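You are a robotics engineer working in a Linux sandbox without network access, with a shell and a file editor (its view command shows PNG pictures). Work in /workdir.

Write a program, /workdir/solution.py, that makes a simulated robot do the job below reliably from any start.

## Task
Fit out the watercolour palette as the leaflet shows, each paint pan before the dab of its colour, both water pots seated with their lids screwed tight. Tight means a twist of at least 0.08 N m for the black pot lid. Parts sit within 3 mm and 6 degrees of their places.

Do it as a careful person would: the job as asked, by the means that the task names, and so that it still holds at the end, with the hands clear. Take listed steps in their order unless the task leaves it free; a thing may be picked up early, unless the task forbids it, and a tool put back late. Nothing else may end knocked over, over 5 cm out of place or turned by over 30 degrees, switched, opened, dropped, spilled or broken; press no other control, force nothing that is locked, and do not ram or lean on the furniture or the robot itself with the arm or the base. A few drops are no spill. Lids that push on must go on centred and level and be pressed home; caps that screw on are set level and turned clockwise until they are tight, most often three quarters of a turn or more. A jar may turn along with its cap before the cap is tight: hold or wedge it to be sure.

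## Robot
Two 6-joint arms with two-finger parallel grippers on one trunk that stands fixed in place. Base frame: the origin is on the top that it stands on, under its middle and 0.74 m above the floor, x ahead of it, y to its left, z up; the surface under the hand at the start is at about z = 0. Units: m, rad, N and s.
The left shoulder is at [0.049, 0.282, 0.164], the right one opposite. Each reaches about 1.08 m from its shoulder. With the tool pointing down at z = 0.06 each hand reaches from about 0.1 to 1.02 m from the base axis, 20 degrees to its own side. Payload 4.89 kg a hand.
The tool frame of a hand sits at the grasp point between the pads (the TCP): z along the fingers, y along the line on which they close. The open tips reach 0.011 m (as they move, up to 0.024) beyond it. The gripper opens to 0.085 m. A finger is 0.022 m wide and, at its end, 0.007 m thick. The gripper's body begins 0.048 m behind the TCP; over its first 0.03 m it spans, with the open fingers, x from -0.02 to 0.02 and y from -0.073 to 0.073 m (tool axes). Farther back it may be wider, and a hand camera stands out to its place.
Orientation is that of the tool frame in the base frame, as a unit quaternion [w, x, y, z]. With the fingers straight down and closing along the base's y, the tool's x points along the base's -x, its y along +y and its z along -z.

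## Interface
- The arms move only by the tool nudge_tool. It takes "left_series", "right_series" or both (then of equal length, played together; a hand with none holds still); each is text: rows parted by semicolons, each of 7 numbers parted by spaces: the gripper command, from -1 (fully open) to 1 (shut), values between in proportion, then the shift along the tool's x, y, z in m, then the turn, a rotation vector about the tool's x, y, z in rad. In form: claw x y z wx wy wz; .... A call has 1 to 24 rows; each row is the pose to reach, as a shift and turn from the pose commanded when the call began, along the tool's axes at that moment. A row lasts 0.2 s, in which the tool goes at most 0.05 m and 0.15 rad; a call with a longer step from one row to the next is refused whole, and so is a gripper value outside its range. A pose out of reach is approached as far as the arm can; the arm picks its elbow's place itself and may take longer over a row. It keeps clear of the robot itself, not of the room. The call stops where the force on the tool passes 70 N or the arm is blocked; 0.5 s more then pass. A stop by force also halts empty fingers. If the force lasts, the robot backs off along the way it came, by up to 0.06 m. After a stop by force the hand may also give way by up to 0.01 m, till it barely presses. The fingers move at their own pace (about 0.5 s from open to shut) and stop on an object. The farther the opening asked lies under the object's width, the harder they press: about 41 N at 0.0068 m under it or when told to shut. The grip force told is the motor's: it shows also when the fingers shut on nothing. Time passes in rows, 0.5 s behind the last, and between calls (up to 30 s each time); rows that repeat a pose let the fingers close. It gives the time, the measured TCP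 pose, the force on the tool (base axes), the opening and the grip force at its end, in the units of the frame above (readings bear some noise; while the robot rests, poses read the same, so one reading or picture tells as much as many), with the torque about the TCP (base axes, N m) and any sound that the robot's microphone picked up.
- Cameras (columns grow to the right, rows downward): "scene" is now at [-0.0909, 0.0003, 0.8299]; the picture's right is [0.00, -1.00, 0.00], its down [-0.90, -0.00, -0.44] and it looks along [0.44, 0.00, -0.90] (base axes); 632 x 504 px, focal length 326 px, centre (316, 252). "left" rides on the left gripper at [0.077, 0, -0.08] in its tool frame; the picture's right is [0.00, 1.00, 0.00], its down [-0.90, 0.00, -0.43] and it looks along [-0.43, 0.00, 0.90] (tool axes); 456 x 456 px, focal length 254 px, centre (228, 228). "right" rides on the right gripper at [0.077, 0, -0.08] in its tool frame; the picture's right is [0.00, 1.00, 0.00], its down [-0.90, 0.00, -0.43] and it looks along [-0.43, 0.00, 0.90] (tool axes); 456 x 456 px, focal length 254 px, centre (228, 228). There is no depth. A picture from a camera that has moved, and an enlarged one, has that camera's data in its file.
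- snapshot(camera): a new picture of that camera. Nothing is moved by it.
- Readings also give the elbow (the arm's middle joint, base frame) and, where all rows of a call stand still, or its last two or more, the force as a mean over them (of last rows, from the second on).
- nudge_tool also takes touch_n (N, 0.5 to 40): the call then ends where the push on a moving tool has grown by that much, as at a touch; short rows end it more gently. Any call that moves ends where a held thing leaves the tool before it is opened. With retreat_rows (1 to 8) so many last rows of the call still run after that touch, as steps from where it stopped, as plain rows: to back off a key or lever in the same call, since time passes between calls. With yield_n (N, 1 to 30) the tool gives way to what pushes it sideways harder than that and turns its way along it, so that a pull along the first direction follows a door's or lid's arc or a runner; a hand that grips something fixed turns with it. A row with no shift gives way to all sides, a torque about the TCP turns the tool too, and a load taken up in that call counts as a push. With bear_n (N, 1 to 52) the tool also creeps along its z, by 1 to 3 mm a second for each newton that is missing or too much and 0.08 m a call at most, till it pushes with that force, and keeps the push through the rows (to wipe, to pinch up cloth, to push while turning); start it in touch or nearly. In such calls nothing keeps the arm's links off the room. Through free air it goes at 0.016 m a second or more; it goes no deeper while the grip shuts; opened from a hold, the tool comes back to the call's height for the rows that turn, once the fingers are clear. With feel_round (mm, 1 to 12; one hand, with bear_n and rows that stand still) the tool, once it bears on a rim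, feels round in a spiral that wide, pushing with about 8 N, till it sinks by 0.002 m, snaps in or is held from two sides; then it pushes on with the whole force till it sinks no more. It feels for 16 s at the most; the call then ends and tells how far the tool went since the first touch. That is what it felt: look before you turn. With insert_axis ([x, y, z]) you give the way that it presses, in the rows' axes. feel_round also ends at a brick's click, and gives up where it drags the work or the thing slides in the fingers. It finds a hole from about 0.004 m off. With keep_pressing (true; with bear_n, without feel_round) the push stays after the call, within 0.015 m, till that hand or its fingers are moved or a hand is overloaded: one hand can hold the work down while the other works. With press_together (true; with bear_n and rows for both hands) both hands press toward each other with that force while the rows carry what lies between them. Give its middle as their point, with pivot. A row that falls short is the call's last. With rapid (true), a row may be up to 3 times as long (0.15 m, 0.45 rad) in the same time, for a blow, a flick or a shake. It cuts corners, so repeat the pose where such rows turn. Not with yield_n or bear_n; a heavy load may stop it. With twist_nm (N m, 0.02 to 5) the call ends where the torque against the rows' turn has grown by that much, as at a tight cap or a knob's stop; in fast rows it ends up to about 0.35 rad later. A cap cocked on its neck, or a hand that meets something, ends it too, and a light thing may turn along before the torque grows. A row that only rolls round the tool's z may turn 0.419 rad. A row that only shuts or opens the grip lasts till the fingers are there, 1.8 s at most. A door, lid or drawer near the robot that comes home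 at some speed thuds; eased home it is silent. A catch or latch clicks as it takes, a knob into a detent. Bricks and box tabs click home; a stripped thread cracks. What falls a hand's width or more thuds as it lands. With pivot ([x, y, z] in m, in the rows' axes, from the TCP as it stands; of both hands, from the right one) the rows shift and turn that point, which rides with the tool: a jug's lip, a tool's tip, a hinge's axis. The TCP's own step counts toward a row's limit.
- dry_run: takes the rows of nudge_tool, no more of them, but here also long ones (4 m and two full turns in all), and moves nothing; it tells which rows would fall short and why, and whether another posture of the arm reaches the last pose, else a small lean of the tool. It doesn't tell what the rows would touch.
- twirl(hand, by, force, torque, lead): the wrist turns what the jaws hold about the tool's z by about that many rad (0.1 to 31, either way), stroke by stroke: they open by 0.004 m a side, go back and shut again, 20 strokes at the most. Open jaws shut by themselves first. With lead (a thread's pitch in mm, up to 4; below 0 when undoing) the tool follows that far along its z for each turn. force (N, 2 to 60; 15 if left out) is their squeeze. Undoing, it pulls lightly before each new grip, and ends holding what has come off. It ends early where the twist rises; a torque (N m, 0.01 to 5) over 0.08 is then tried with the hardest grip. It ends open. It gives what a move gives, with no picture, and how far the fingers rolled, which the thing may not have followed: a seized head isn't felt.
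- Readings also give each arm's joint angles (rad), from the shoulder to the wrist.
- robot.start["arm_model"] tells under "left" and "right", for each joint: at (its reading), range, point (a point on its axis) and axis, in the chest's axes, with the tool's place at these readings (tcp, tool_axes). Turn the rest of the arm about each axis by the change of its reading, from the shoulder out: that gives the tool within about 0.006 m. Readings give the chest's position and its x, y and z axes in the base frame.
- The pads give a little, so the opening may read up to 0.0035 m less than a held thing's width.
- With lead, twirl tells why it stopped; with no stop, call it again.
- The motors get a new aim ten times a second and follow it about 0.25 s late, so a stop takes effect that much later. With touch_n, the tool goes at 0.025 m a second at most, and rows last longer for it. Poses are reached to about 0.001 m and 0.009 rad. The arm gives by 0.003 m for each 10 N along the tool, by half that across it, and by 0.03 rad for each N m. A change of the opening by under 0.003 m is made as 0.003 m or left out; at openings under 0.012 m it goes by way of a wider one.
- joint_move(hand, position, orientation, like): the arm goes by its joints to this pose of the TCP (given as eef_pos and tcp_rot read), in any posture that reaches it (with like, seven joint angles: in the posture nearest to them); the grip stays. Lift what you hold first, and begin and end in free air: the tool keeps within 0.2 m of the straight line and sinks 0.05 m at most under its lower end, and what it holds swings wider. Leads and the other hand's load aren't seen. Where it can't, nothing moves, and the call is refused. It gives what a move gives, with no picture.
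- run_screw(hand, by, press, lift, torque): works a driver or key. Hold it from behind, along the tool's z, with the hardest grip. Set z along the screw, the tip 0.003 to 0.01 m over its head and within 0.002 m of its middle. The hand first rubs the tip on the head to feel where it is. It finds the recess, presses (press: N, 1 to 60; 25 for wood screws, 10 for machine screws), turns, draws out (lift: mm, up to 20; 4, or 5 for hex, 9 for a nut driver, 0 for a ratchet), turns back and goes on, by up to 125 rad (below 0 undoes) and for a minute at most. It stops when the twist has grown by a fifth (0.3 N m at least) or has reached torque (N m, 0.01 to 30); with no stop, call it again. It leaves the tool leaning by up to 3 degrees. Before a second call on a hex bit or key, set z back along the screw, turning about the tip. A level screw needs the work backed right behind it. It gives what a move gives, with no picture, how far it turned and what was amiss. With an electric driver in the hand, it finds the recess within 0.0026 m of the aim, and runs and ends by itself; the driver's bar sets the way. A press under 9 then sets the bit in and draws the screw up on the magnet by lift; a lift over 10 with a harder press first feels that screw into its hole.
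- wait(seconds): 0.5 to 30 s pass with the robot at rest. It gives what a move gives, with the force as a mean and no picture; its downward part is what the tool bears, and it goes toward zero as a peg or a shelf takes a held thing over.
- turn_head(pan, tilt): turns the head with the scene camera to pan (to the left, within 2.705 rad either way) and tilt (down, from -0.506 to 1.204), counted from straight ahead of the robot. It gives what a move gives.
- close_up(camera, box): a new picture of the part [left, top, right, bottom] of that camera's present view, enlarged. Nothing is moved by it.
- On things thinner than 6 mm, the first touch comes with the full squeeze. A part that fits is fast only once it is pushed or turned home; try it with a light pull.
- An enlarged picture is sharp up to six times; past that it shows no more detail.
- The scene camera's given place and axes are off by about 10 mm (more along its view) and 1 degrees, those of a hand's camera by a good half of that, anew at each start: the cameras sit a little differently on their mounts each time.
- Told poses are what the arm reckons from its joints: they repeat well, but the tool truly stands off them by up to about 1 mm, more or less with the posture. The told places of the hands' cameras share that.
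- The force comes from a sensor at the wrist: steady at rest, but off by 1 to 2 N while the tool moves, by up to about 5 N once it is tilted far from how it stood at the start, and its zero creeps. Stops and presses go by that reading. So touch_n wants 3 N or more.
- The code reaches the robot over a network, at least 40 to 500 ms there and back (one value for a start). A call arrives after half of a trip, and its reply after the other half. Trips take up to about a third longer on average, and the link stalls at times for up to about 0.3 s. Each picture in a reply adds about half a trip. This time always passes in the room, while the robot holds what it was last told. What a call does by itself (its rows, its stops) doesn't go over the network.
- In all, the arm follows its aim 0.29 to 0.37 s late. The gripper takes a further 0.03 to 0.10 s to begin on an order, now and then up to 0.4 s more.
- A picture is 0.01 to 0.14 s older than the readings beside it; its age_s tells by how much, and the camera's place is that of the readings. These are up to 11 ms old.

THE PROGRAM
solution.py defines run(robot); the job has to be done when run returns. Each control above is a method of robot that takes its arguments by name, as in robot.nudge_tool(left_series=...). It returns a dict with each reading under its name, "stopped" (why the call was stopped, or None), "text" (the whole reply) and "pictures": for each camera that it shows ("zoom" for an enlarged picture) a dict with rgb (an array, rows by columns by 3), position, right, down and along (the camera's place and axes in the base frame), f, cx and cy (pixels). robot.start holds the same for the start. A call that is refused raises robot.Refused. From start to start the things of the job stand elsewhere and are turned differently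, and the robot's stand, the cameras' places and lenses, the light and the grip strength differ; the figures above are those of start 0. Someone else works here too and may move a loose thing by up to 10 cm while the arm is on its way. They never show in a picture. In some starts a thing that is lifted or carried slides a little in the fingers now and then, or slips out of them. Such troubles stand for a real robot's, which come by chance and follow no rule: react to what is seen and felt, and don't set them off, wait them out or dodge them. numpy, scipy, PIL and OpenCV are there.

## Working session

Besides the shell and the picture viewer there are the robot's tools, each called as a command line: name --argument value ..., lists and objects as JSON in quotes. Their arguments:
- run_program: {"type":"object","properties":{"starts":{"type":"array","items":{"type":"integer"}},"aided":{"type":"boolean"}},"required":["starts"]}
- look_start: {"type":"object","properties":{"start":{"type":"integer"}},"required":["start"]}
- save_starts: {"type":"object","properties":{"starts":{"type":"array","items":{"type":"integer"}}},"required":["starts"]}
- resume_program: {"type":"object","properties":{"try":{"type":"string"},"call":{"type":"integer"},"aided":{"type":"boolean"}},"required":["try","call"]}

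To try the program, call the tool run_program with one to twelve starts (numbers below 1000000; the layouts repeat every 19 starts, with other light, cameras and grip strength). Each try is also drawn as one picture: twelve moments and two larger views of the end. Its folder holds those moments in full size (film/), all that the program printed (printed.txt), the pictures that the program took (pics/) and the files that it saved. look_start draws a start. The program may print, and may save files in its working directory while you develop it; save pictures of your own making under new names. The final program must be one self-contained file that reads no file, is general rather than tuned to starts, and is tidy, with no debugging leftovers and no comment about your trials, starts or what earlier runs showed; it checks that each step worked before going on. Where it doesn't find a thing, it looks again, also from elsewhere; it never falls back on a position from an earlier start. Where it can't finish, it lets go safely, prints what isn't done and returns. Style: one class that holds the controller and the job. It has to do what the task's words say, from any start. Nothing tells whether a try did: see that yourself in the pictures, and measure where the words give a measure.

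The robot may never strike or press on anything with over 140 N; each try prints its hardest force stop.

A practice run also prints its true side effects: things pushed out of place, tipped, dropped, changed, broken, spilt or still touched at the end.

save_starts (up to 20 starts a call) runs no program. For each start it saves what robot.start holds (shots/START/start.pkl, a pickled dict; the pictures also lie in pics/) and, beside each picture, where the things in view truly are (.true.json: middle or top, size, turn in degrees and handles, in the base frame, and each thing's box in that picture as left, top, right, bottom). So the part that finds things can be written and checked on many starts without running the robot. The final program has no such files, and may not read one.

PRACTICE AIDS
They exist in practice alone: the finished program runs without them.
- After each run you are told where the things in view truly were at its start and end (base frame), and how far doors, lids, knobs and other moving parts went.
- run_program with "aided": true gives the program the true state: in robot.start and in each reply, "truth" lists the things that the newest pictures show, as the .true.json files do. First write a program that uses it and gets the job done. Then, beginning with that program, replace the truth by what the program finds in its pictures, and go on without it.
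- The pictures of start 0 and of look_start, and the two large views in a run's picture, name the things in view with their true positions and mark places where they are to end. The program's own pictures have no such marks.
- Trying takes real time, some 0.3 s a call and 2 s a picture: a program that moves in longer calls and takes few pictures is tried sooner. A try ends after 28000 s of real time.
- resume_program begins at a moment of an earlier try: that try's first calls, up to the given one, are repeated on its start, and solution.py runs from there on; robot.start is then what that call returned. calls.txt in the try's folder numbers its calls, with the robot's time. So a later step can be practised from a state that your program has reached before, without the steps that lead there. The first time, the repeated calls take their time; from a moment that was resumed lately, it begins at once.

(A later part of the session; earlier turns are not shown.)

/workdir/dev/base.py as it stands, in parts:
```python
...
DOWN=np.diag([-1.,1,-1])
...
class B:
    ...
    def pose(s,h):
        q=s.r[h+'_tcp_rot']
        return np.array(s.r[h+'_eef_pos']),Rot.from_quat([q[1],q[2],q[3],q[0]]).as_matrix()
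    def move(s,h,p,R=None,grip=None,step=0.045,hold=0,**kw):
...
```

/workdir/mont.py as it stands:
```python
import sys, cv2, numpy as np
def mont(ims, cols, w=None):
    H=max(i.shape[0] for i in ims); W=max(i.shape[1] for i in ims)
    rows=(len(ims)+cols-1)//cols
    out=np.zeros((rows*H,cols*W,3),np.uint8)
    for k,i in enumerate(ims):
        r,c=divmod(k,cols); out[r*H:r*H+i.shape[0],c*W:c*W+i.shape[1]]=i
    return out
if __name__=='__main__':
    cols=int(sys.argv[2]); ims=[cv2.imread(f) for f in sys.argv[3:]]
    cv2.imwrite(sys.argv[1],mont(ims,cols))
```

View /tmp/c.png

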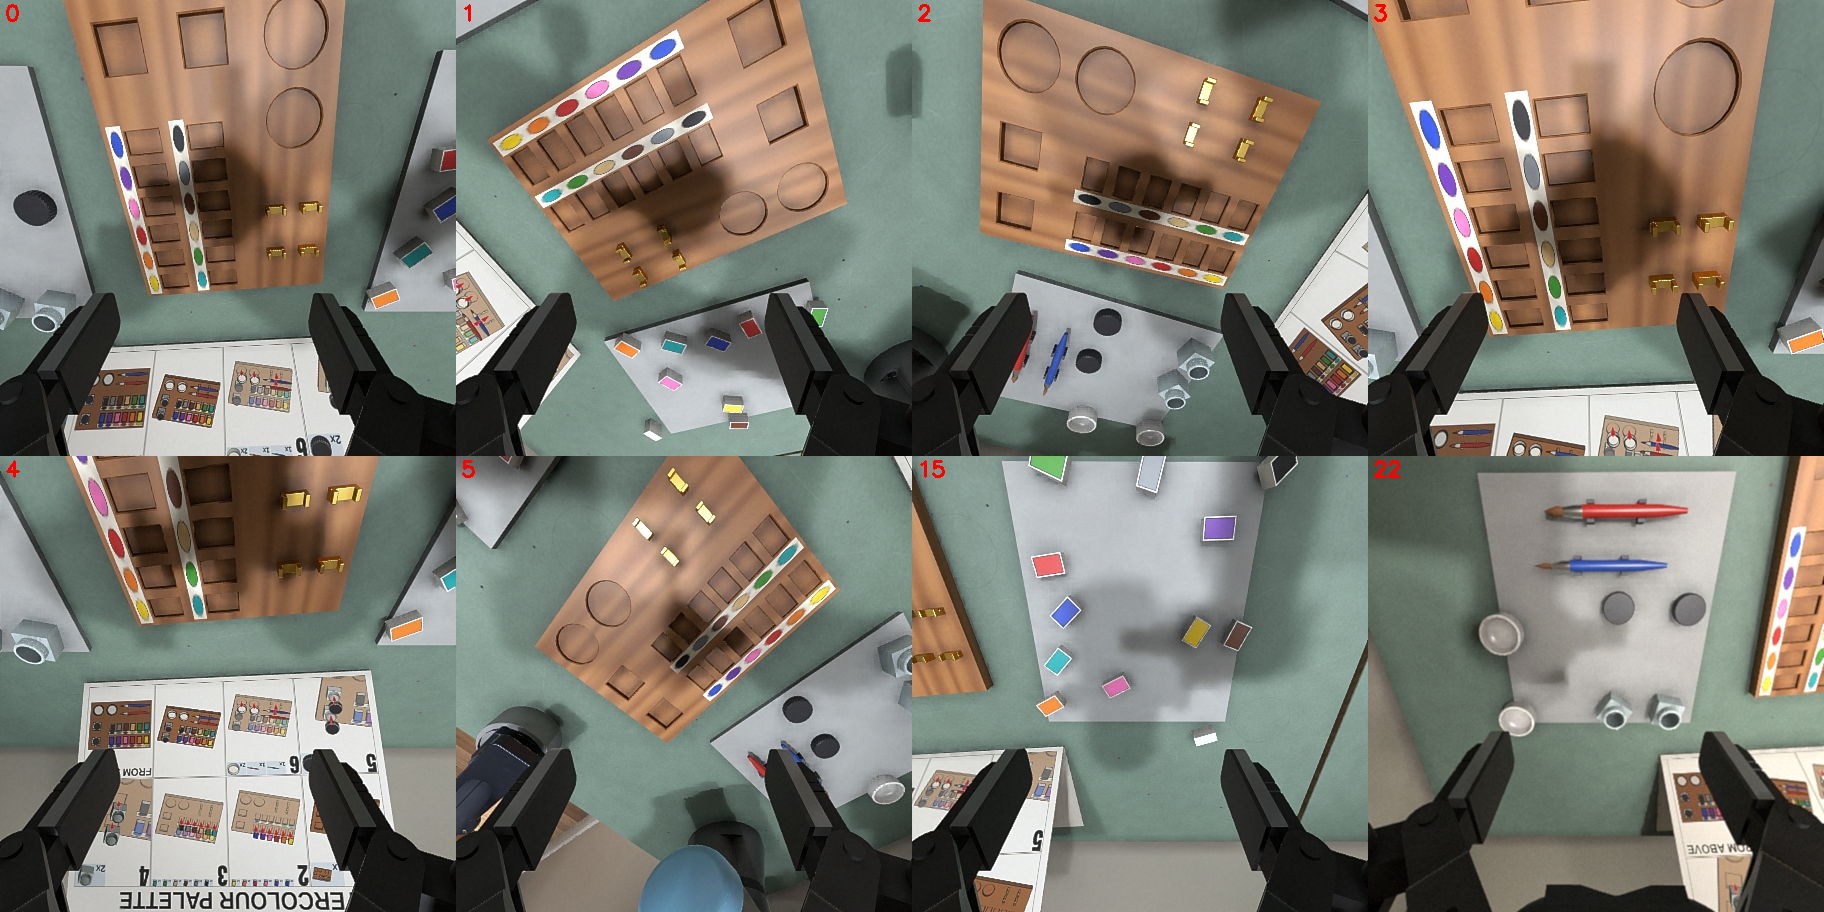

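View /tmp/d.png

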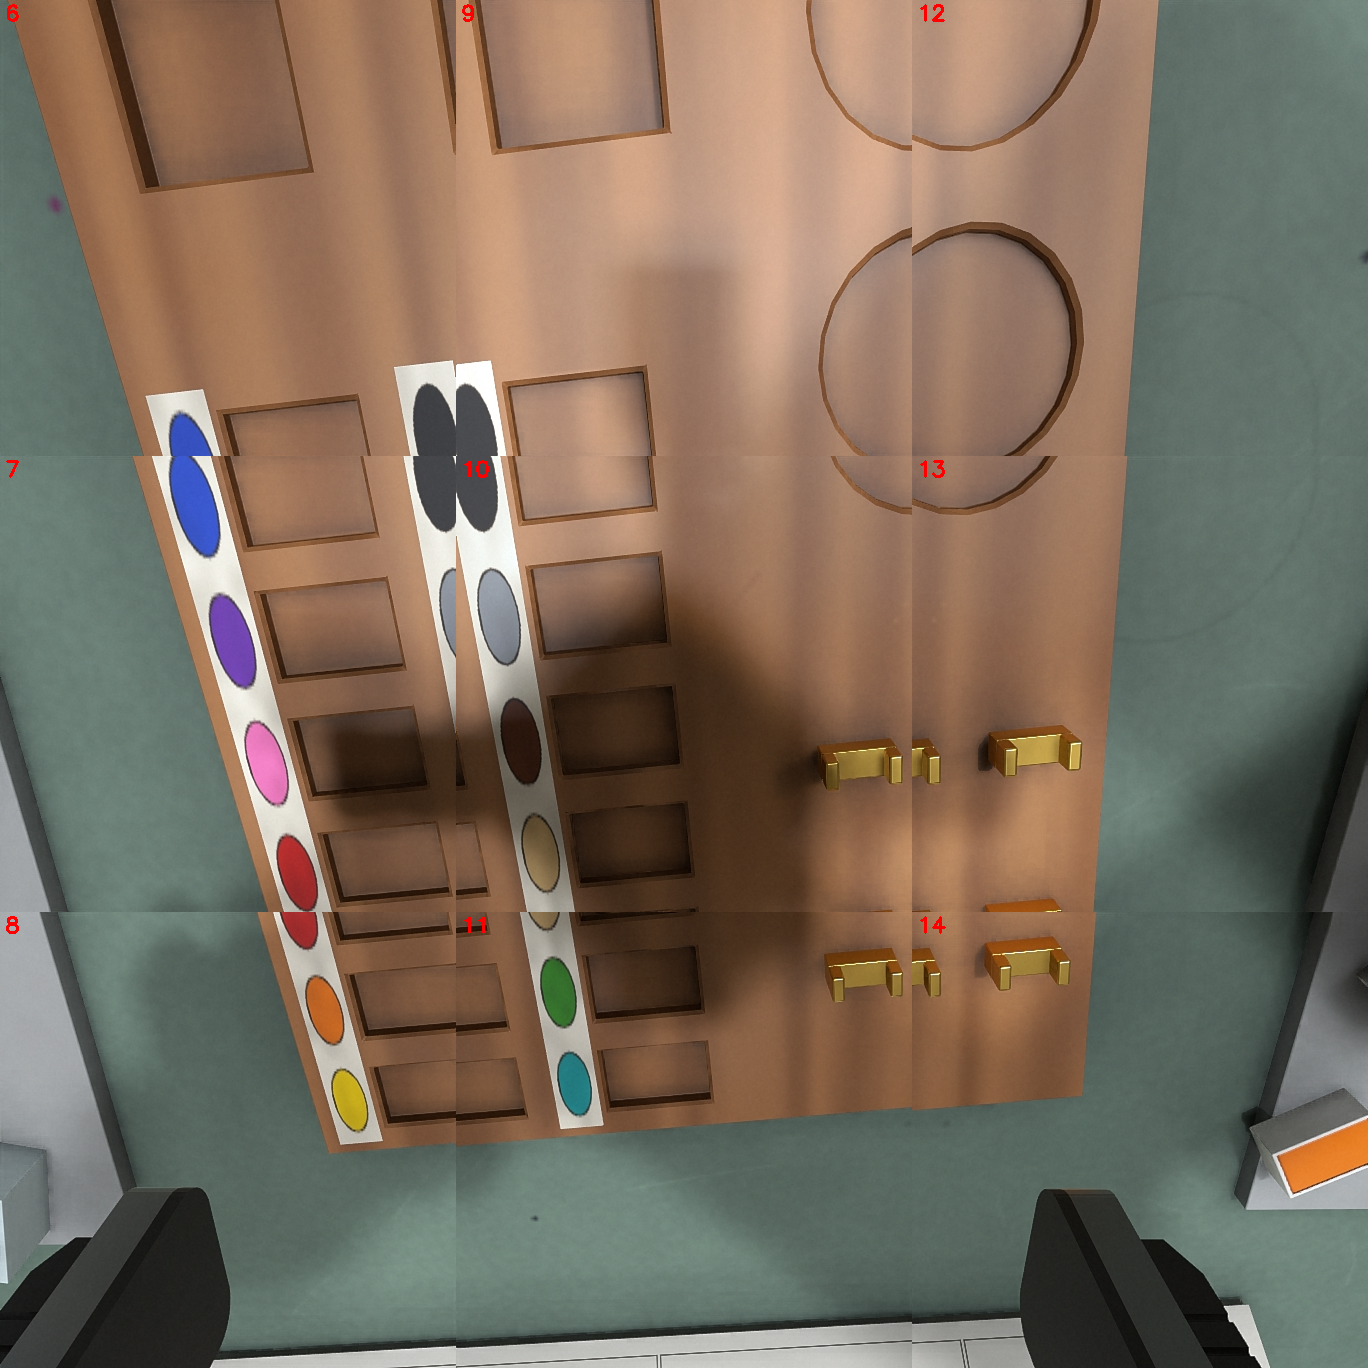

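```bash
cd /workdir; cat > dev/vis0.py <<'EOF'
import numpy as np, cv2, pickle
from scipy.spatial.transform import Rotation as Rot
from scipy.optimize import least_squares
def Rz(a): return Rot.from_rotvec([0,0,a]).as_matrix()
class View:
    def __init__(s,pic,cal=np.zeros(6)):
        s.pic=pic; s.rgb=pic['rgb']; s.f=pic['f']; s.c=np.array([pic['cx'],pic['cy']])
        s.R0=Rot.from_matrix(np.array([pic['right'],pic['down'],pic['along']]).T).as_matrix(); s.p0=np.array(pic['position'])
        s.set(cal)
    def set(s,cal):
        s.R=s.R0@Rot.from_rotvec(cal[3:6]).as_matrix(); s.p=s.p0+s.R0@cal[:3]; return s
    def proj(s,X):
        q=(X-s.p)@s.R
        return q[...,:2]/q[...,2:]*s.f+s.c-0.5
    def back(s,uv,z):
        d=np.concatenate([(np.asarray(uv,float)+0.5-s.c)/s.f,np.ones(np.shape(uv)[:-1]+(1,))],-1)@s.R.T
        return s.p+d*((z-s.p[2])/d[...,2:])
    def rect(s,o,ex,ey,w,h,res):
        gx,gy=np.meshgrid((np.arange(int(w/res))+.5)*res-w/2,h/2-(np.arange(int(h/res))+.5)*res)
        uv=s.proj(o+gx[...,None]*ex+gy[...,None]*ey).astype(np.float32)
        return cv2.remap(s.rgb,uv[...,0],uv[...,1],cv2.INTER_LINEAR)
EOF
python3 -c "
import sys; sys.path.insert(0,'dev')
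from vis0 import *
L=pickle.load(open('runs/005_start0/log.pkl','rb'))
R=Rz(np.radians(-174)); o=np.array([0.296,-0.021,0.018])
out=None
for i in range(6,15):
    im=View(L[i]['pic']).rect(o,R[:,0],R[:,1],0.32,0.24,0.00025)
    out=im if out is None else np.where(out.sum(2,keepdims=True)>im.sum(2,keepdims=True)*0.9,out,im)
cv2.imwrite('/tmp/c.png',out[...,::-1])
for i in range(0,6): print(L[i]['pic']['position'],L[i]['pic']['right'],L[i]['pic']['f'],L[i]['state']['left_eef_pos'],L[i]['state']['left_tcp_rot'])
print(L[6]['pic']['f'],L[6]['pic']['cx'],L[6]['pic']['cy'],L[6]['box'], L[6]['pic'].keys())
"
```

```text
[ 0.2385 -0.0211  0.2804] [-0.0018  1.     -0.0022] 253.6 [0.316, -0.0216, 0.2002] [0.0, 0.0, 1.0, 0.0]
[ 0.2752 -0.0734  0.2806] [-0.9331  0.3596  0.0016] 253.6 [0.3034, -0.0024, 0.2] [-0.003, -0.566, 0.825, 0.001]
[0.2752 0.0321 0.2808] [0.9327 0.3608 0.0051] 253.6 [0.3037, -0.0395, 0.2003] [0.0, 0.566, 0.824, 0.003]
[ 0.2584 -0.0206  0.2003] [-0.004   1.     -0.0029] 253.6 [0.3358, -0.0212, 0.1197] [-0.002, -0.002, 1.0, -0.001]
[ 0.2821 -0.0201  0.2644] [-6.0e-04  1.0e+00 -4.7e-03] 253.6 [0.3849, -0.0208, 0.2209] [0.202, 0.0, 0.979, -0.002]
[0.3342 0.021  0.3298] [ 0.7478 -0.664  -0.0052] 253.6 [0.2831, -0.0366, 0.2494] [-0.003, 0.912, 0.409, -0.001]
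963.7 638.4 866.4 [60, 0, 180, 120] dict_keys(['position', 'right', 'down', 'along', 'f', 'cx', 'cy', 'age_s', 'rgb'])
```

View /tmp/c.png

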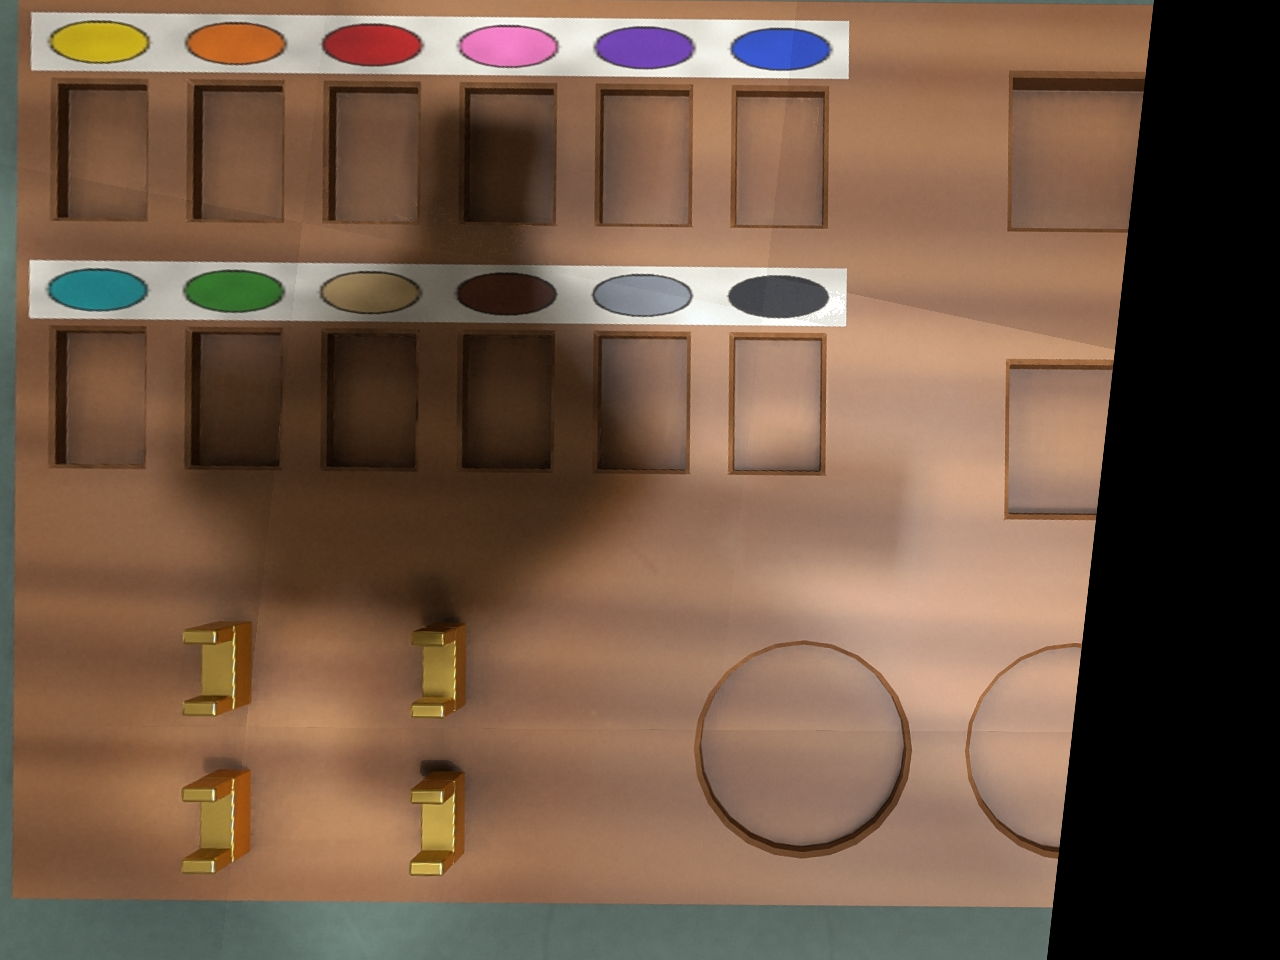

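```bash
cd /workdir; cat >> dev/vis0.py <<'EOF'
def seg(a,b,step):
    a,b=np.array(a,float),np.array(b,float); n=max(2,int(np.linalg.norm(b-a)/step)); t=(np.arange(n)+.5)/n
    return np.c_[a+(b-a)*t[:,None],np.tile((b-a)/np.linalg.norm(b-a),(n,1))]
def segn(a,b,n):
    a,b=np.array(a,float),np.array(b,float); t=(np.arange(n)+.5)/n
    return np.c_[a+(b-a)*t[:,None],np.tile((b-a)/np.linalg.norm(b-a),(n,1))]
def rectn(x,y,z,w,h,nw,nh):
    c=[(x-w/2,y-h/2,z),(x+w/2,y-h/2,z),(x+w/2,y+h/2,z),(x-w/2,y+h/2,z)]
    return np.vstack([segn(c[i],c[(i+1)%4],nh if i%2 else nw) for i in range(4)])
def oval(x,y,z,a,b,n):
    t=(np.arange(n)+.5)*2*np.pi/n; T=np.c_[-a*np.sin(t),b*np.cos(t),0*t]
    return np.c_[x+a*np.cos(t),y+b*np.sin(t),z+0*t,T/np.linalg.norm(T,axis=1)[:,None]]
def edges(v,P,rad,thr=4):
    if not hasattr(v,'im'): v.im=cv2.GaussianBlur(v.rgb.astype(np.float32),(0,0),0.7)
    uv=v.proj(P[:,:3]); t=v.proj(P[:,:3]+1e-4*P[:,3:6])-uv; t/=np.linalg.norm(t,axis=1)[:,None]; n=np.c_[-t[:,1],t[:,0]]
    o=np.arange(-rad-1,rad+1.01,0.5); S=0
    for k in(-1,0,1):
        q=(uv[:,None]+n[:,None]*o[None,:,None]+k*t[:,None]).astype(np.float32)
        S=S+cv2.remap(v.im,q[...,0],q[...,1],cv2.INTER_LINEAR)/3
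    g=np.linalg.norm(S[:,2:]-S[:,:-2],axis=2); o=o[1:-1]
    pk=(g[:,1:-1]>=g[:,:-2])&(g[:,1:-1]>g[:,2:])
    sc=g[:,1:-1]*pk*np.exp(-.5*(o[1:-1]/rad)**2*2); i=sc.argmax(1)+1; r=np.arange(len(P))
    a,b,c=g[r,i-1],g[r,i],g[r,i+1]; d=o[i]+0.25*(a-c)/np.minimum(a-2*b+c,-1e-6)
    H,W=v.rgb.shape[:2]
    ok=(sc.max(1)>thr)&(uv.min(1)>rad+2)&(uv[:,0]<W-rad-3)&(uv[:,1]<H-rad-3)
    return uv+n*d[:,None],n,ok
EOF
cat > dev/ba.py <<'EOF'
import sys; sys.path.insert(0,'dev')
from vis0 import *
L=pickle.load(open('runs/005_start0/log.pkl','rb'))
idx=[i for i,l in enumerate(L) if l['tag'] in('cal','tile')]
V=[View(L[i]['pic']) for i in idx]; H=[int(L[i]['cam']=='right') for i in idx]
g0=dict(x0=-.128,pitch=.033,y0=.100,row=.060,a=.012,b=.0052,sl=.198,sw=.014,py=.0737,pw=.0236,ph=.0344,qx=.118,qy=.073,qy2=.003,qw=.0386,dx=.042,dx2=.108,dy=-.072,dr=.0262,W=.296,Hh=.22)
keys=[k for k in g0 if k not in('W','Hh')]
def model(g):
    P=[];K=[]
    for r in range(2):
        y=g['y0']-r*g['row']
        P.append(rectn(g['x0']+2.5*g['pitch'],y,0,g['sl'],g['sw'],40,3));K.append(0)
        for c in range(6):
            P.append(oval(g['x0']+c*g['pitch'],y,0,g['a'],g['b'],16));K.append(1)
            P.append(rectn(g['x0']+c*g['pitch'],g['py']-r*g['row'],0,g['pw'],g['ph'],4,6));K.append(2)
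    for y in(g['qy'],g['qy2']): P.append(rectn(g['qx'],y,0,g['qw'],g['qw'],8,8));K.append(2)
    for x in(g['dx'],g['dx2']): P.append(oval(x,g['dy'],0,g['dr'],g['dr'],32));K.append(2)
    P.append(rectn(0,0,0,g['W'],g['Hh'],50,40));K.append(3)
    return np.vstack(P),np.concatenate([[k]*len(p) for k,p in zip(K,P)])
def unpack(x):
    g=dict(g0); g.update(zip(keys,x[18:18+len(keys)])); P,K=model(g); R=Rz(x[3])
    P=np.c_[P[:,:3]@R.T+x[:3],P[:,3:]@R.T]
    for v,h in zip(V,H): v.set(x[4+6*h:10+6*h]); v.f=v.pic['f']*(1+x[16+h]*FF)
    return P,K,g
FF=float(sys.argv[1])
x=np.r_[0.296,-0.021,0.018,np.radians(-174),np.zeros(14),[g0[k] for k in keys]]; xi=x.copy()
for it,rad in enumerate([9,9,7,5,4,3,2,2,1.5,1.5]):
    P,K,g=unpack(x); M=[]
    for v in V:
        z=v.f>400
        e,n,ok=edges(v,P,rad*(1.5 if z else 1))
        if it<6: ok&=(K==3)|(K==0) if it<4 else K!=2
        if z and it<4: ok&=False
        if not z: ok&=K!=2
        M.append((e,n,ok))
    def res(x):
        P,K,g=unpack(x)
        return np.concatenate([((v.proj(P[ok,:3])-e[ok])*n[ok]).sum(1)/(2 if v.f>400 else 1) for v,(e,n,ok) in zip(V,M)]+[(x-xi)[4:]*np.r_[[50]*14,[3e4 if it<4 else 100]*len(keys)]])
    r=least_squares(res,x,loss='soft_l1' if it<3 else 'cauchy',f_scale=0.5 if it<6 else 0.25,x_scale=1e-3,max_nfev=12); x=r.x
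    print(it,np.median(np.abs(r.fun)),np.round(x[:3]*1e3,2),np.degrees(x[3]))
P,K,g=unpack(x)
print(np.round(x[4:18]*1e3,2)); print({k:round(v*1e3,2) for k,v in g.items()})
for v,(e,n,ok) in zip(V,M):
    d=((v.proj(P[ok,:3])-e[ok])*n[ok]).sum(1); print(round(np.median(np.abs(d)),2),end=' ')
pickle.dump(x,open('/tmp/x0.pkl','wb'))
EOF
time python3 dev/ba.py 0; python3 dev/ba.py 1 | tail -4
```

```text
0 1.3390902320826195 [296.69 -20.43  18.65] -174.27199954455963
1 0.8344047318422133 [295.58 -19.86  18.48] -174.24452411801332
2 0.6067990311568008 [295.48 -20.14  19.42] -174.18376323987087
3 0.288641143265641 [296.29 -21.45  20.08] -174.31415904413876
4 0.2525020578105899 [296.22 -21.54  20.59] -174.34698777234462
5 0.23987226276420598 [296.23 -21.55  20.54] -174.3518926754621
6 0.20948073414691565 [296.1  -21.52  20.51] -174.35464751371663
7 0.21242595559968583 [296.09 -21.51  20.47] -174.3579715609187
8 0.2016846733988026 [296.09 -21.51  20.28] -174.36332732957334
9 0.20045122032747031 [296.08 -21.5   20.3 ] -174.36382155219576
[ 4.86 -4.93  2.79  1.68  4.02 -1.57 -4.79 -0.62  0.88 -6.79 -2.52 -0.93
 -0.    0.  ]
{'x0': np.float64(-128.31), 'pitch': np.float64(33.1), 'y0': np.float64(98.27), 'row': np.float64(60.07), 'a': np.float64(12.39), 'b': np.float64(5.19), 'sl': np.float64(198.83), 'sw': np.float64(14.41), 'py': np.float64(73.46), 'pw': np.float64(23.27), 'ph': np.float64(35.57), 'qx': np.float64(118.0), 'qy': np.float64(72.74), 'qy2': np.float64(3.02), 'qw': np.float64(38.48), 'dx': np.float64(42.59), 'dx2': np.float64(109.78), 'dy': np.float64(-71.67), 'dr': np.float64(25.82), 'W': 296.0, 'Hh': 220.0}
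0.1 0.18 0.13 0.13 0.13 0.15 0.39 0.37 0.27 0.48 0.43 0.35 0.4 0.17 0.31 0.35 0.32 0.54 0.27 0.36 0.27 [ 5.04 -4.97  2.44  1.45  3.63 -2.05 -3.85  0.14 -3.73 -3.87 -5.66 -1.08
  1.02 20.78]
{'x0': np.float64(-128.33), 'pitch': np.float64(33.1), 'y0': np.float64(98.28), 'row': np.float64(60.13), 'a': np.float64(12.38), 'b': np.float64(5.19), 'sl': np.float64(198.9), 'sw': np.float64(14.42), 'py': np.float64(73.45), 'pw': np.float64(23.28), 'ph': np.float64(35.61), 'qx': np.float64(118.0), 'qy': np.float64(72.74), 'qy2': np.float64(3.0), 'qw': np.float64(38.47), 'dx': np.float64(42.95), 'dx2': np.float64(108.2), 'dy': np.float64(-71.77), 'dr': np.float64(25.44), 'W': 296.0, 'Hh': 220.0}
0.1 0.15 0.13 0.13 0.13 0.12 0.4 0.38 0.3 0.48 0.44 0.34 0.32 0.18 0.25 0.3 0.29 0.44 0.13 0.33 0.31 
real	0m10.930s
user	0m18.459s
sys	0m0.160s
```

```bash
cd /workdir; cat > dev/t1.py <<'EOF'
import sys; sys.argv=['','0']
src=open('dev/ba.py').read()
exec(src[:src.index('for it,rad')])
x=pickle.load(open('/tmp/x0.pkl','rb')); FF=1
P,K,g=unpack(x)
from mont import mont
ims=[]
for i in [15,17,18,20,10,14]:
    v=V[i]; im=cv2.resize(v.rgb,None,fx=2,fy=2,interpolation=cv2.INTER_CUBIC)[:700]
    for u in v.proj(P[:,:3]): cv2.circle(im,tuple(((u+.5)*2*16-8).astype(int)),12,(0,255,0),-1,cv2.LINE_AA,4)
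    ims.append(im[...,::-1])
cv2.imwrite('/tmp/c.png',mont(ims[:4],2))
for i in range(len(V)): print(idx[i],L[idx[i]]['cam'],V[i].pic['age_s'],V[i].pic['f'])
EOF
python3 dev/t1.py | head -30
```

```text
0 left 0.047 253.6
1 left 0.048 253.6
2 left 0.03 253.6
3 left 0.021 253.6
4 left 0.02 253.6
5 left 0.039 253.6
6 left 0.045 963.7
7 left 0.025 963.7
8 left 0.047 963.7
9 left 0.027 963.7
10 left 0.026 963.7
11 left 0.039 963.7
12 left 0.028 963.7
13 left 0.041 963.7
14 left 0.02 963.7
16 right 0.044 253.6
17 right 0.022 253.6
18 right 0.041 253.6
19 right 0.022 253.6
20 right 0.028 253.6
21 right 0.038 253.6
```

View /tmp/c.png

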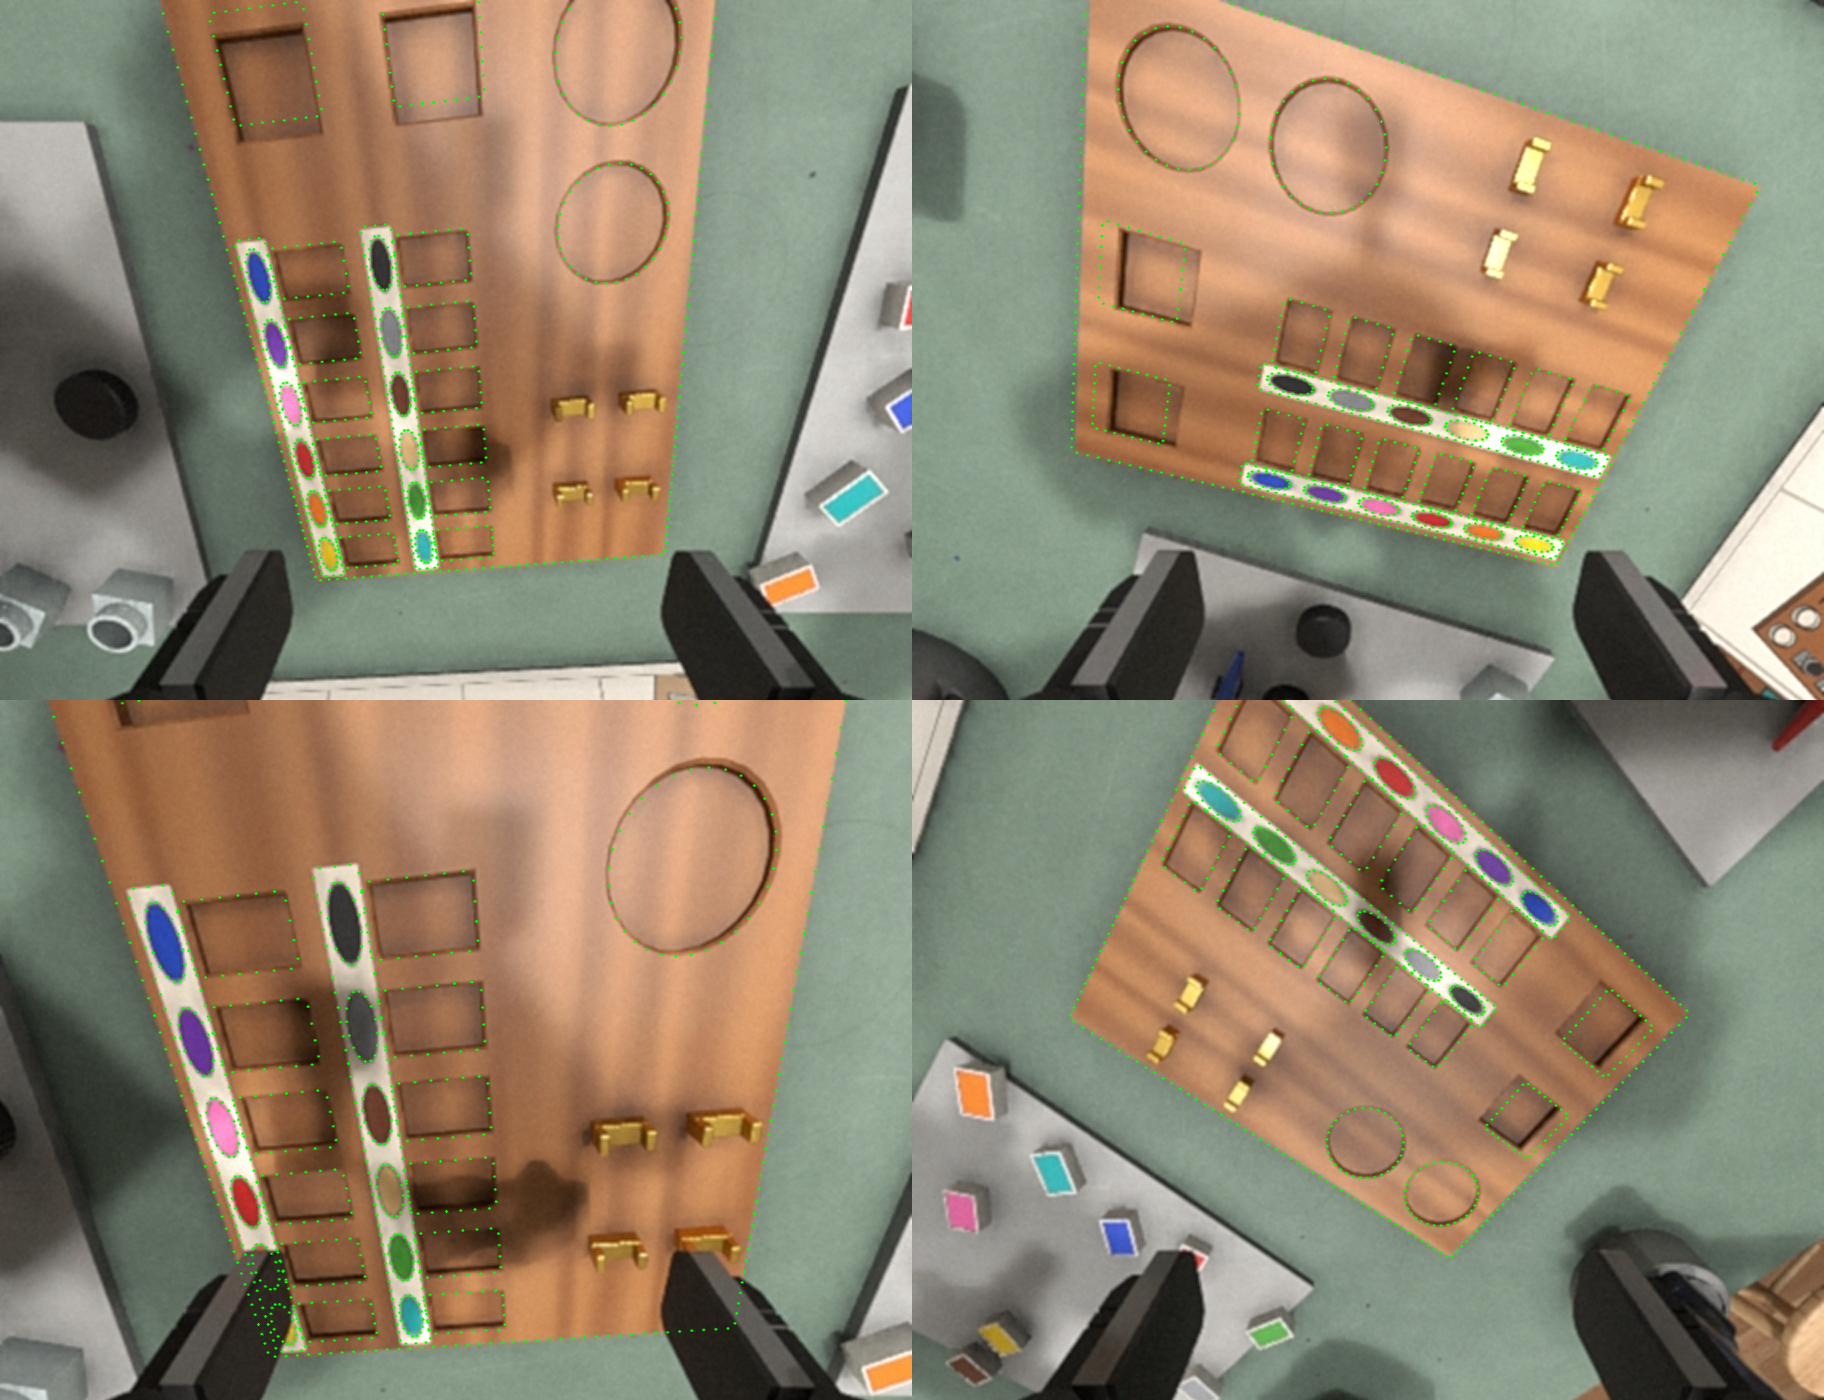

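```bash
cd /workdir; cat > dev/t1.py <<'EOF'
import sys; sys.argv=['','0']
src=open('dev/ba.py').read()
exec(src[:src.index('for it,rad')])
x=pickle.load(open('/tmp/x0.pkl','rb')); FF=1
P,K,g=unpack(x)
np.set_printoptions(suppress=True,linewidth=200,precision=2)
P=P[K!=2]
for v,h,i in zip(V,H,idx):
    if v.pic['f']>400: continue
    y=np.r_[x[4+6*h:10+6*h],0,0]
    def proj(X):
        q=(X-v.p)@v.R; q=q[...,:2]/q[...,2:]
        return q*(1+v.k*(q**2).sum(-1,keepdims=True))*v.f+v.c-.5
    v.proj=proj
    for mask in ([0,0],[1,0],[1,1]):
      def st(y): v.set(y[:6]); v.f=v.pic['f']*(1+y[6]*mask[0]); v.k=y[7]*mask[1]
      for rad in (3,2,1.5):
        st(y); e,n,ok=edges(v,P,rad)
        def res(y): st(y); return np.r_[((v.proj(P[ok,:3])-e[ok])*n[ok]).sum(1),y[6:]*1e-2]
        r=least_squares(res,y,loss='cauchy',f_scale=.25,x_scale=1e-3); y=r.x
      print(i,h,mask,np.round(y*1e3,2),round(np.median(np.abs(r.fun)),3))
EOF
python3 dev/t1.py
```

```text
0 0 [0, 0] [ 4.85 -4.48  2.59  3.2   4.33 -1.62  0.    0.  ] 0.092
0 0 [1, 0] [ 4.85 -5.07  0.51  1.07  4.23 -1.59  7.75  0.  ] 0.1
0 0 [1, 1] [ 4.97 -5.   -0.51  1.26  3.84 -1.72 10.8   3.23] 0.088
1 0 [0, 0] [ 5.09 -5.59  2.5  -0.34  3.37 -2.29  0.    0.  ] 0.078
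1 0 [1, 0] [ 5.07 -5.85  1.6  -1.42  3.35 -2.14  3.51  0.  ] 0.081
1 0 [1, 1] [ 5.15 -5.71  1.3  -0.92  3.1  -2.15  4.29  1.3 ] 0.078
2 0 [0, 0] [ 5.52 -4.16  3.07  4.57  2.24 -2.13  0.    0.  ] 0.095
2 0 [1, 0] [ 5.53 -4.13  3.23  4.69  2.2  -2.13 -0.68  0.  ] 0.096
2 0 [1, 1] [ 5.47 -3.92  2.51  5.42  2.34 -2.12  1.22  2.57] 0.098
3 0 [0, 0] [ 5.01 -4.64  2.89  2.87  3.4  -1.9   0.    0.  ] 0.104
3 0 [1, 0] [ 4.97 -4.98  1.81  1.09  3.5  -1.83  5.73  0.  ] 0.103
3 0 [1, 1] [ 4.96 -4.99  1.88  1.06  3.53 -1.81  5.5  -0.35] 0.104
4 0 [0, 0] [ 5.18 -4.31  3.48  3.69  2.77 -1.37  0.    0.  ] 0.09
4 0 [1, 0] [ 5.16 -4.32  3.43  3.66  2.85 -1.39  0.19  0.  ] 0.091
4 0 [1, 1] [ 5.17 -4.37  3.71  3.52  2.78 -1.38 -0.61 -0.96] 0.094
5 0 [0, 0] [ 6.49 -4.14  3.05  4.02  0.02 -3.57  0.    0.  ] 0.086
5 0 [1, 0] [ 6.56 -4.59  1.78  2.6  -0.19 -3.42  4.21  0.  ] 0.086
5 0 [1, 1] [ 6.63 -4.59  0.51  2.58 -0.37 -3.48  7.73  2.38] 0.083
16 1 [0, 0] [-4.78  1.12  0.23  1.82 -2.17  0.28  0.    0.  ] 0.198
16 1 [1, 0] [-4.82  0.59 -1.8  -0.15 -2.02  0.26  7.45  0.  ] 0.186
16 1 [1, 1] [-4.74  0.78 -3.47  0.39 -2.24  0.29 12.64  4.55] 0.181
17 1 [0, 0] [-4.98  1.71 -2.85 -0.7  -5.68 -0.48  0.    0.  ] 0.619
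17 1 [1, 0] [-3.21  1.02 -0.3  -1.71 -4.56 -0.28  2.23  0.  ] 0.123
17 1 [1, 1] [-3.12  1.39 -0.55 -0.43 -4.77 -0.31  2.53  2.2 ] 0.12
18 1 [0, 0] [-4.84  2.15  0.82  4.88 -5.88 -1.34  0.    0.  ] 0.211
18 1 [1, 0] [-4.78  2.2   0.86  5.03 -6.07 -1.4  -0.11  0.  ] 0.213
18 1 [1, 1] [-4.9   2.27  0.46  5.26 -5.67 -1.35  0.92  1.37] 0.213
19 1 [0, 0] [-4.28  1.14  0.08  1.93 -3.8  -0.17  0.    0.  ] 0.137
19 1 [1, 0] [-4.29  0.95 -0.6   0.88 -3.77 -0.13  3.6   0.  ] 0.136
19 1 [1, 1] [-4.31  0.97 -0.1   1.11 -3.71 -0.17  1.35 -1.08] 0.135
20 1 [0, 0] [-4.52  2.01  0.29  4.22 -3.43  0.72  0.    0.  ] 0.12
20 1 [1, 0] [-4.53  2.04  0.24  4.33 -3.39  0.74  0.32  0.  ] 0.129
20 1 [1, 1] [-4.48  2.18 -1.91  4.78 -3.49  0.71  7.36  4.92] 0.127
21 1 [0, 0] [-2.99  2.46  1.07 -0.03 -7.44 -1.76  0.    0.  ] 0.121
21 1 [1, 0] [-3.02  2.13  0.07 -1.08 -7.37 -1.81  3.3   0.  ] 0.111
21 1 [1, 1] [-3.11  2.43 -1.17 -0.22 -7.16 -1.65  6.68  2.95] 0.113
```

```bash
cd /workdir; python3 -c "
import pickle,json,numpy as np
L=pickle.load(open('runs/005_start0/log.pkl','rb'))
for i in (0,6,10,15,16,22): print(i,[t['name'].split()[0] for t in L[i]['truth']])
for s in range(19):
    d=json.load(open(f'shots/{s}/pics/000_scene.true.json'))['things']
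    P=np.array([t['centre'] for t in d if 'paint pan' in t['name']]); Q=np.array([t['centre'] for t in d if 'paint pan' not in t['name'] and 'palette' not in t['name']])
    st=pickle.load(open(f'shots/{s}/start.pkl','rb'))
    print(s,P.min(0)[:2],P.max(0)[:2],round(np.linalg.norm(P[:,:2]-[.06,.42],axis=1).min(),3),Q.min(0)[:2],Q.max(0)[:2],round(np.linalg.norm(Q[:,:2]+[-.06,.42],axis=1).min(),3),st['left_eef_pos'],st['right_eef_pos'],st['pictures']['scene']['f'],st['pictures']['left']['f'],st['pictures']['right']['f'],st['pictures']['left']['rgb'].shape[:2],st['pictures']['scene']['position'],st['chest position'][2])
"
```

```text
0 ['studio', 'yellow', 'orange', 'red', 'pink', 'purple', 'blue', 'teal', 'green', 'beige', 'brown', 'grey', 'square', 'white', 'square', 'white']
6 ['studio', 'yellow', 'orange', 'red', 'pink', 'purple', 'blue', 'teal', 'green', 'beige', 'brown', 'grey', 'square', 'white', 'square', 'white']
10 ['studio', 'yellow', 'orange', 'red', 'pink', 'purple', 'blue', 'teal', 'green', 'beige', 'brown', 'grey', 'square', 'white', 'square', 'white']
15 ['studio', 'yellow', 'orange', 'red', 'pink', 'purple', 'blue', 'teal', 'green', 'beige', 'brown', 'grey', 'black', 'square', 'white', 'square']
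16 ['studio', 'yellow', 'orange', 'red', 'pink', 'purple', 'blue', 'teal', 'green', 'beige', 'brown', 'grey', 'black', 'square', 'white', 'square']
22 ['studio', 'yellow', 'orange', 'red', 'pink', 'purple', 'blue', 'teal', 'green', 'beige', 'brown', 'grey', 'black', 'square', 'white', 'square']
0 [0.194 0.185] [0.513 0.424] 0.174 [ 0.365 -0.453] [ 0.49  -0.238] 0.307 [0.577, 0.2455, 0.2434] [0.5938, -0.1671, 0.2524] 325.7 253.6 253.6 (456, 456) [-9.090e-02  3.000e-04  8.299e-01] 0.164
1 [0.209 0.144] [0.49  0.435] 0.178 [ 0.417 -0.398] [ 0.498 -0.235] 0.402 [0.5807, 0.2406, 0.2728] [0.5245, -0.1991, 0.3269] 273.6 253.6 253.6 (456, 456) [-0.0874 -0.0056  0.8333] 0.1641
2 [0.206 0.142] [0.512 0.434] 0.176 [ 0.407 -0.465] [ 0.452 -0.223] 0.356 [0.5183, 0.3151, 0.2739] [0.5445, -0.1354, 0.2607] 248.5 253.6 253.6 (456, 456) [-0.0893 -0.007   0.8316] 0.164
3 [0.192 0.168] [0.517 0.438] 0.237 [ 0.356 -0.459] [ 0.488 -0.236] 0.299 [0.575, 0.3499, 0.292] [0.5514, -0.1048, 0.2705] 255.8 253.6 253.6 (456, 456) [-0.0891 -0.006   0.8317] 0.164
4 [0.194 0.166] [0.48  0.423] 0.141 [ 0.294 -0.42 ] [ 0.505 -0.226] 0.304 [0.5296, 0.1855, 0.3112] [0.5131, -0.227, 0.3342] 257.6 253.6 253.6 (456, 456) [-0.0879  0.0009  0.8325] 0.1639
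5 [0.289 0.148] [0.526 0.42 ] 0.275 [ 0.213 -0.461] [ 0.465 -0.335] 0.158 [0.6765, 0.322, 0.2906] [0.5354, -0.1685, 0.2945] 263.7 253.6 253.6 (456, 456) [-8.920e-02 -5.000e-04  8.314e-01] 0.1639
6 [0.233 0.216] [0.513 0.47 ] 0.202 [ 0.204 -0.386] [ 0.455 -0.193] 0.213 [0.5824, 0.434, 0.3212] [0.5526, -0.094, 0.3067] 317.5 253.6 253.6 (456, 456) [-0.0878  0.0065  0.8328] 0.164
7 [0.195 0.154] [0.482 0.431] 0.177 [ 0.399 -0.417] [ 0.481 -0.329] 0.346 [0.5733, 0.1532, 0.3492] [0.6133, -0.2501, 0.347] 293.1 253.6 253.6 (456, 456) [-0.0903 -0.0048  0.8307] 0.1642
8 [0.19  0.201] [0.52  0.425] 0.162 [ 0.204 -0.399] [ 0.39  -0.185] 0.146 [0.6309, 0.314, 0.3212] [0.5463, -0.1272, 0.3231] 275.9 253.6 253.6 (456, 456) [-0.0894  0.0012  0.8312] 0.1639
9 [0.194 0.148] [0.451 0.431] 0.164 [ 0.206 -0.381] [ 0.427 -0.213] 0.253 [0.486, 0.2801, 0.337] [0.6306, -0.3093, 0.2684] 253.4 253.6 253.6 (456, 456) [-0.0906  0.0023  0.8302] 0.164
10 [0.272 0.283] [0.503 0.533] 0.252 [ 0.2  -0.36] [ 0.453 -0.187] 0.24 [0.5949, 0.4742, 0.3146] [0.55, -0.111, 0.3397] 243.0 253.6 253.6 (456, 456) [-0.0877  0.0257  0.837 ] 0.164
11 [0.231 0.161] [0.515 0.437] 0.196 [ 0.36  -0.443] [ 0.505 -0.228] 0.301 [0.6492, 0.3913, 0.2992] [0.5404, -0.1503, 0.3435] 313.4 253.6 253.6 (456, 456) [-9.050e-02 -4.000e-04  8.304e-01] 0.164
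12 [0.206 0.165] [0.467 0.439] 0.147 [ 0.189 -0.431] [ 0.474 -0.204] 0.252 [0.5227, 0.2039, 0.2896] [0.5287, -0.186, 0.2929] 297.7 253.6 253.6 (456, 456) [-0.0907 -0.0026  0.8301] 0.1642
13 [0.209 0.178] [0.502 0.435] 0.15 [ 0.312 -0.461] [ 0.465 -0.265] 0.253 [0.5068, 0.2402, 0.2908] [0.6514, -0.2467, 0.2448] 297.7 253.6 253.6 (456, 456) [-0.0987 -0.0044  0.8241] 0.164
14 [0.179 0.151] [0.469 0.442] 0.176 [ 0.265 -0.451] [ 0.486 -0.244] 0.207 [0.5559, 0.2201, 0.2473] [0.5009, -0.2536, 0.3504] 239.5 253.6 253.6 (456, 456) [-0.089  -0.0061  0.8318] 0.1638
15 [0.161 0.287] [0.461 0.516] 0.116 [ 0.151 -0.341] [ 0.413 -0.146] 0.222 [0.2789, 0.8913, 0.3155] [0.4746, -0.0024, 0.2934] 246.6 253.6 253.6 (456, 456) [-0.0918  0.0077  0.8296] 0.164
16 [0.218 0.266] [0.491 0.541] 0.215 [ 0.138 -0.362] [ 0.443 -0.188] 0.157 [0.3323, 0.762, 0.3098] [0.5608, -0.0231, 0.3103] 305.8 253.6 253.6 (456, 456) [-0.093   0.0047  0.8284] 0.164
17 [0.203 0.168] [0.491 0.413] 0.222 [ 0.207 -0.46 ] [ 0.438 -0.32 ] 0.174 [0.6874, 0.2627, 0.2481] [0.6327, -0.2649, 0.2951] 268.4 253.6 253.6 (456, 456) [-0.0814 -0.0093  0.8395] 0.1641
18 [0.212 0.26 ] [0.491 0.53 ] 0.221 [ 0.206 -0.337] [ 0.471 -0.178] 0.192 [0.4529, 0.8292, 0.288] [0.5557, -0.0742, 0.2987] 285.1 253.6 253.6 (456, 456) [-0.0897  0.0027  0.831 ] 0.1641
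```

```bash
cd /workdir; cat > dev/e2.py <<'EOF'
def dry(b,h,poses):
    p0,R0=b.pose(h)
    rows=";".join("-0.2 "+" ".join("%.5f"%v for v in np.r_[R0.T@(np.array(p)-p0),Rot.from_matrix(R0.T@R).as_rotvec()]) for p,R in poses)
    return b.robot.dry_run(**{h+'_series':rows})
def run(robot):
    b=B(robot); t0=time.time()
    b.move('right',[0.45,-0.40,0.30],DOWN)
    b.move('left',[0.40,0.30,0.25],DOWN)
    r=dry(b,'left',[([0.2,0.42,0.15],DOWN),([0.2,0.42,0.02],DOWN)]); print(r)
    for x,y in [(0.26,0.42),(0.23,0.42),(0.2,0.42),(0.18,0.36),(0.18,0.3),(0.18,0.2),(0.2,0.5),(0.15,0.0),(0.15,0.1),(0.2,-0.3),(0.2,-0.45),(0.5,-0.45)]:
        for yaw in (0,1.5,-1.5,3.0):
            R=Rz(yaw)@DOWN
            try: r=dry(b,'left',[([x,y,0.2],R),([x,y,0.1],R),([x,y,0.025],R)]); print(x,y,yaw,r['text'])
            except Exception as e: print(x,y,yaw,e)
    b.move('left',[0.25,0.75,0.30],Rz(0.7)@DOWN)
    b.move('right',[0.35,0.0,0.25],DOWN)
    print(b.r['text'])
    for x,y in [(0.2,0.42),(0.16,0.36),(0.18,0.3),(0.17,0.5)]:
        for yaw in (0,1.5,-1.5,3.0):
            R=Rz(yaw)@DOWN
            try: r=dry(b,'right',[([x,y,0.2],R),([x,y,0.1],R),([x,y,0.025],R)]); print(x,y,yaw,r['text'])
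            except Exception as e: print(x,y,yaw,e)
    print(time.time()-t0)
EOF
cat dev/base.py dev/e2.py > solution.py
```

```text
(no output)
```

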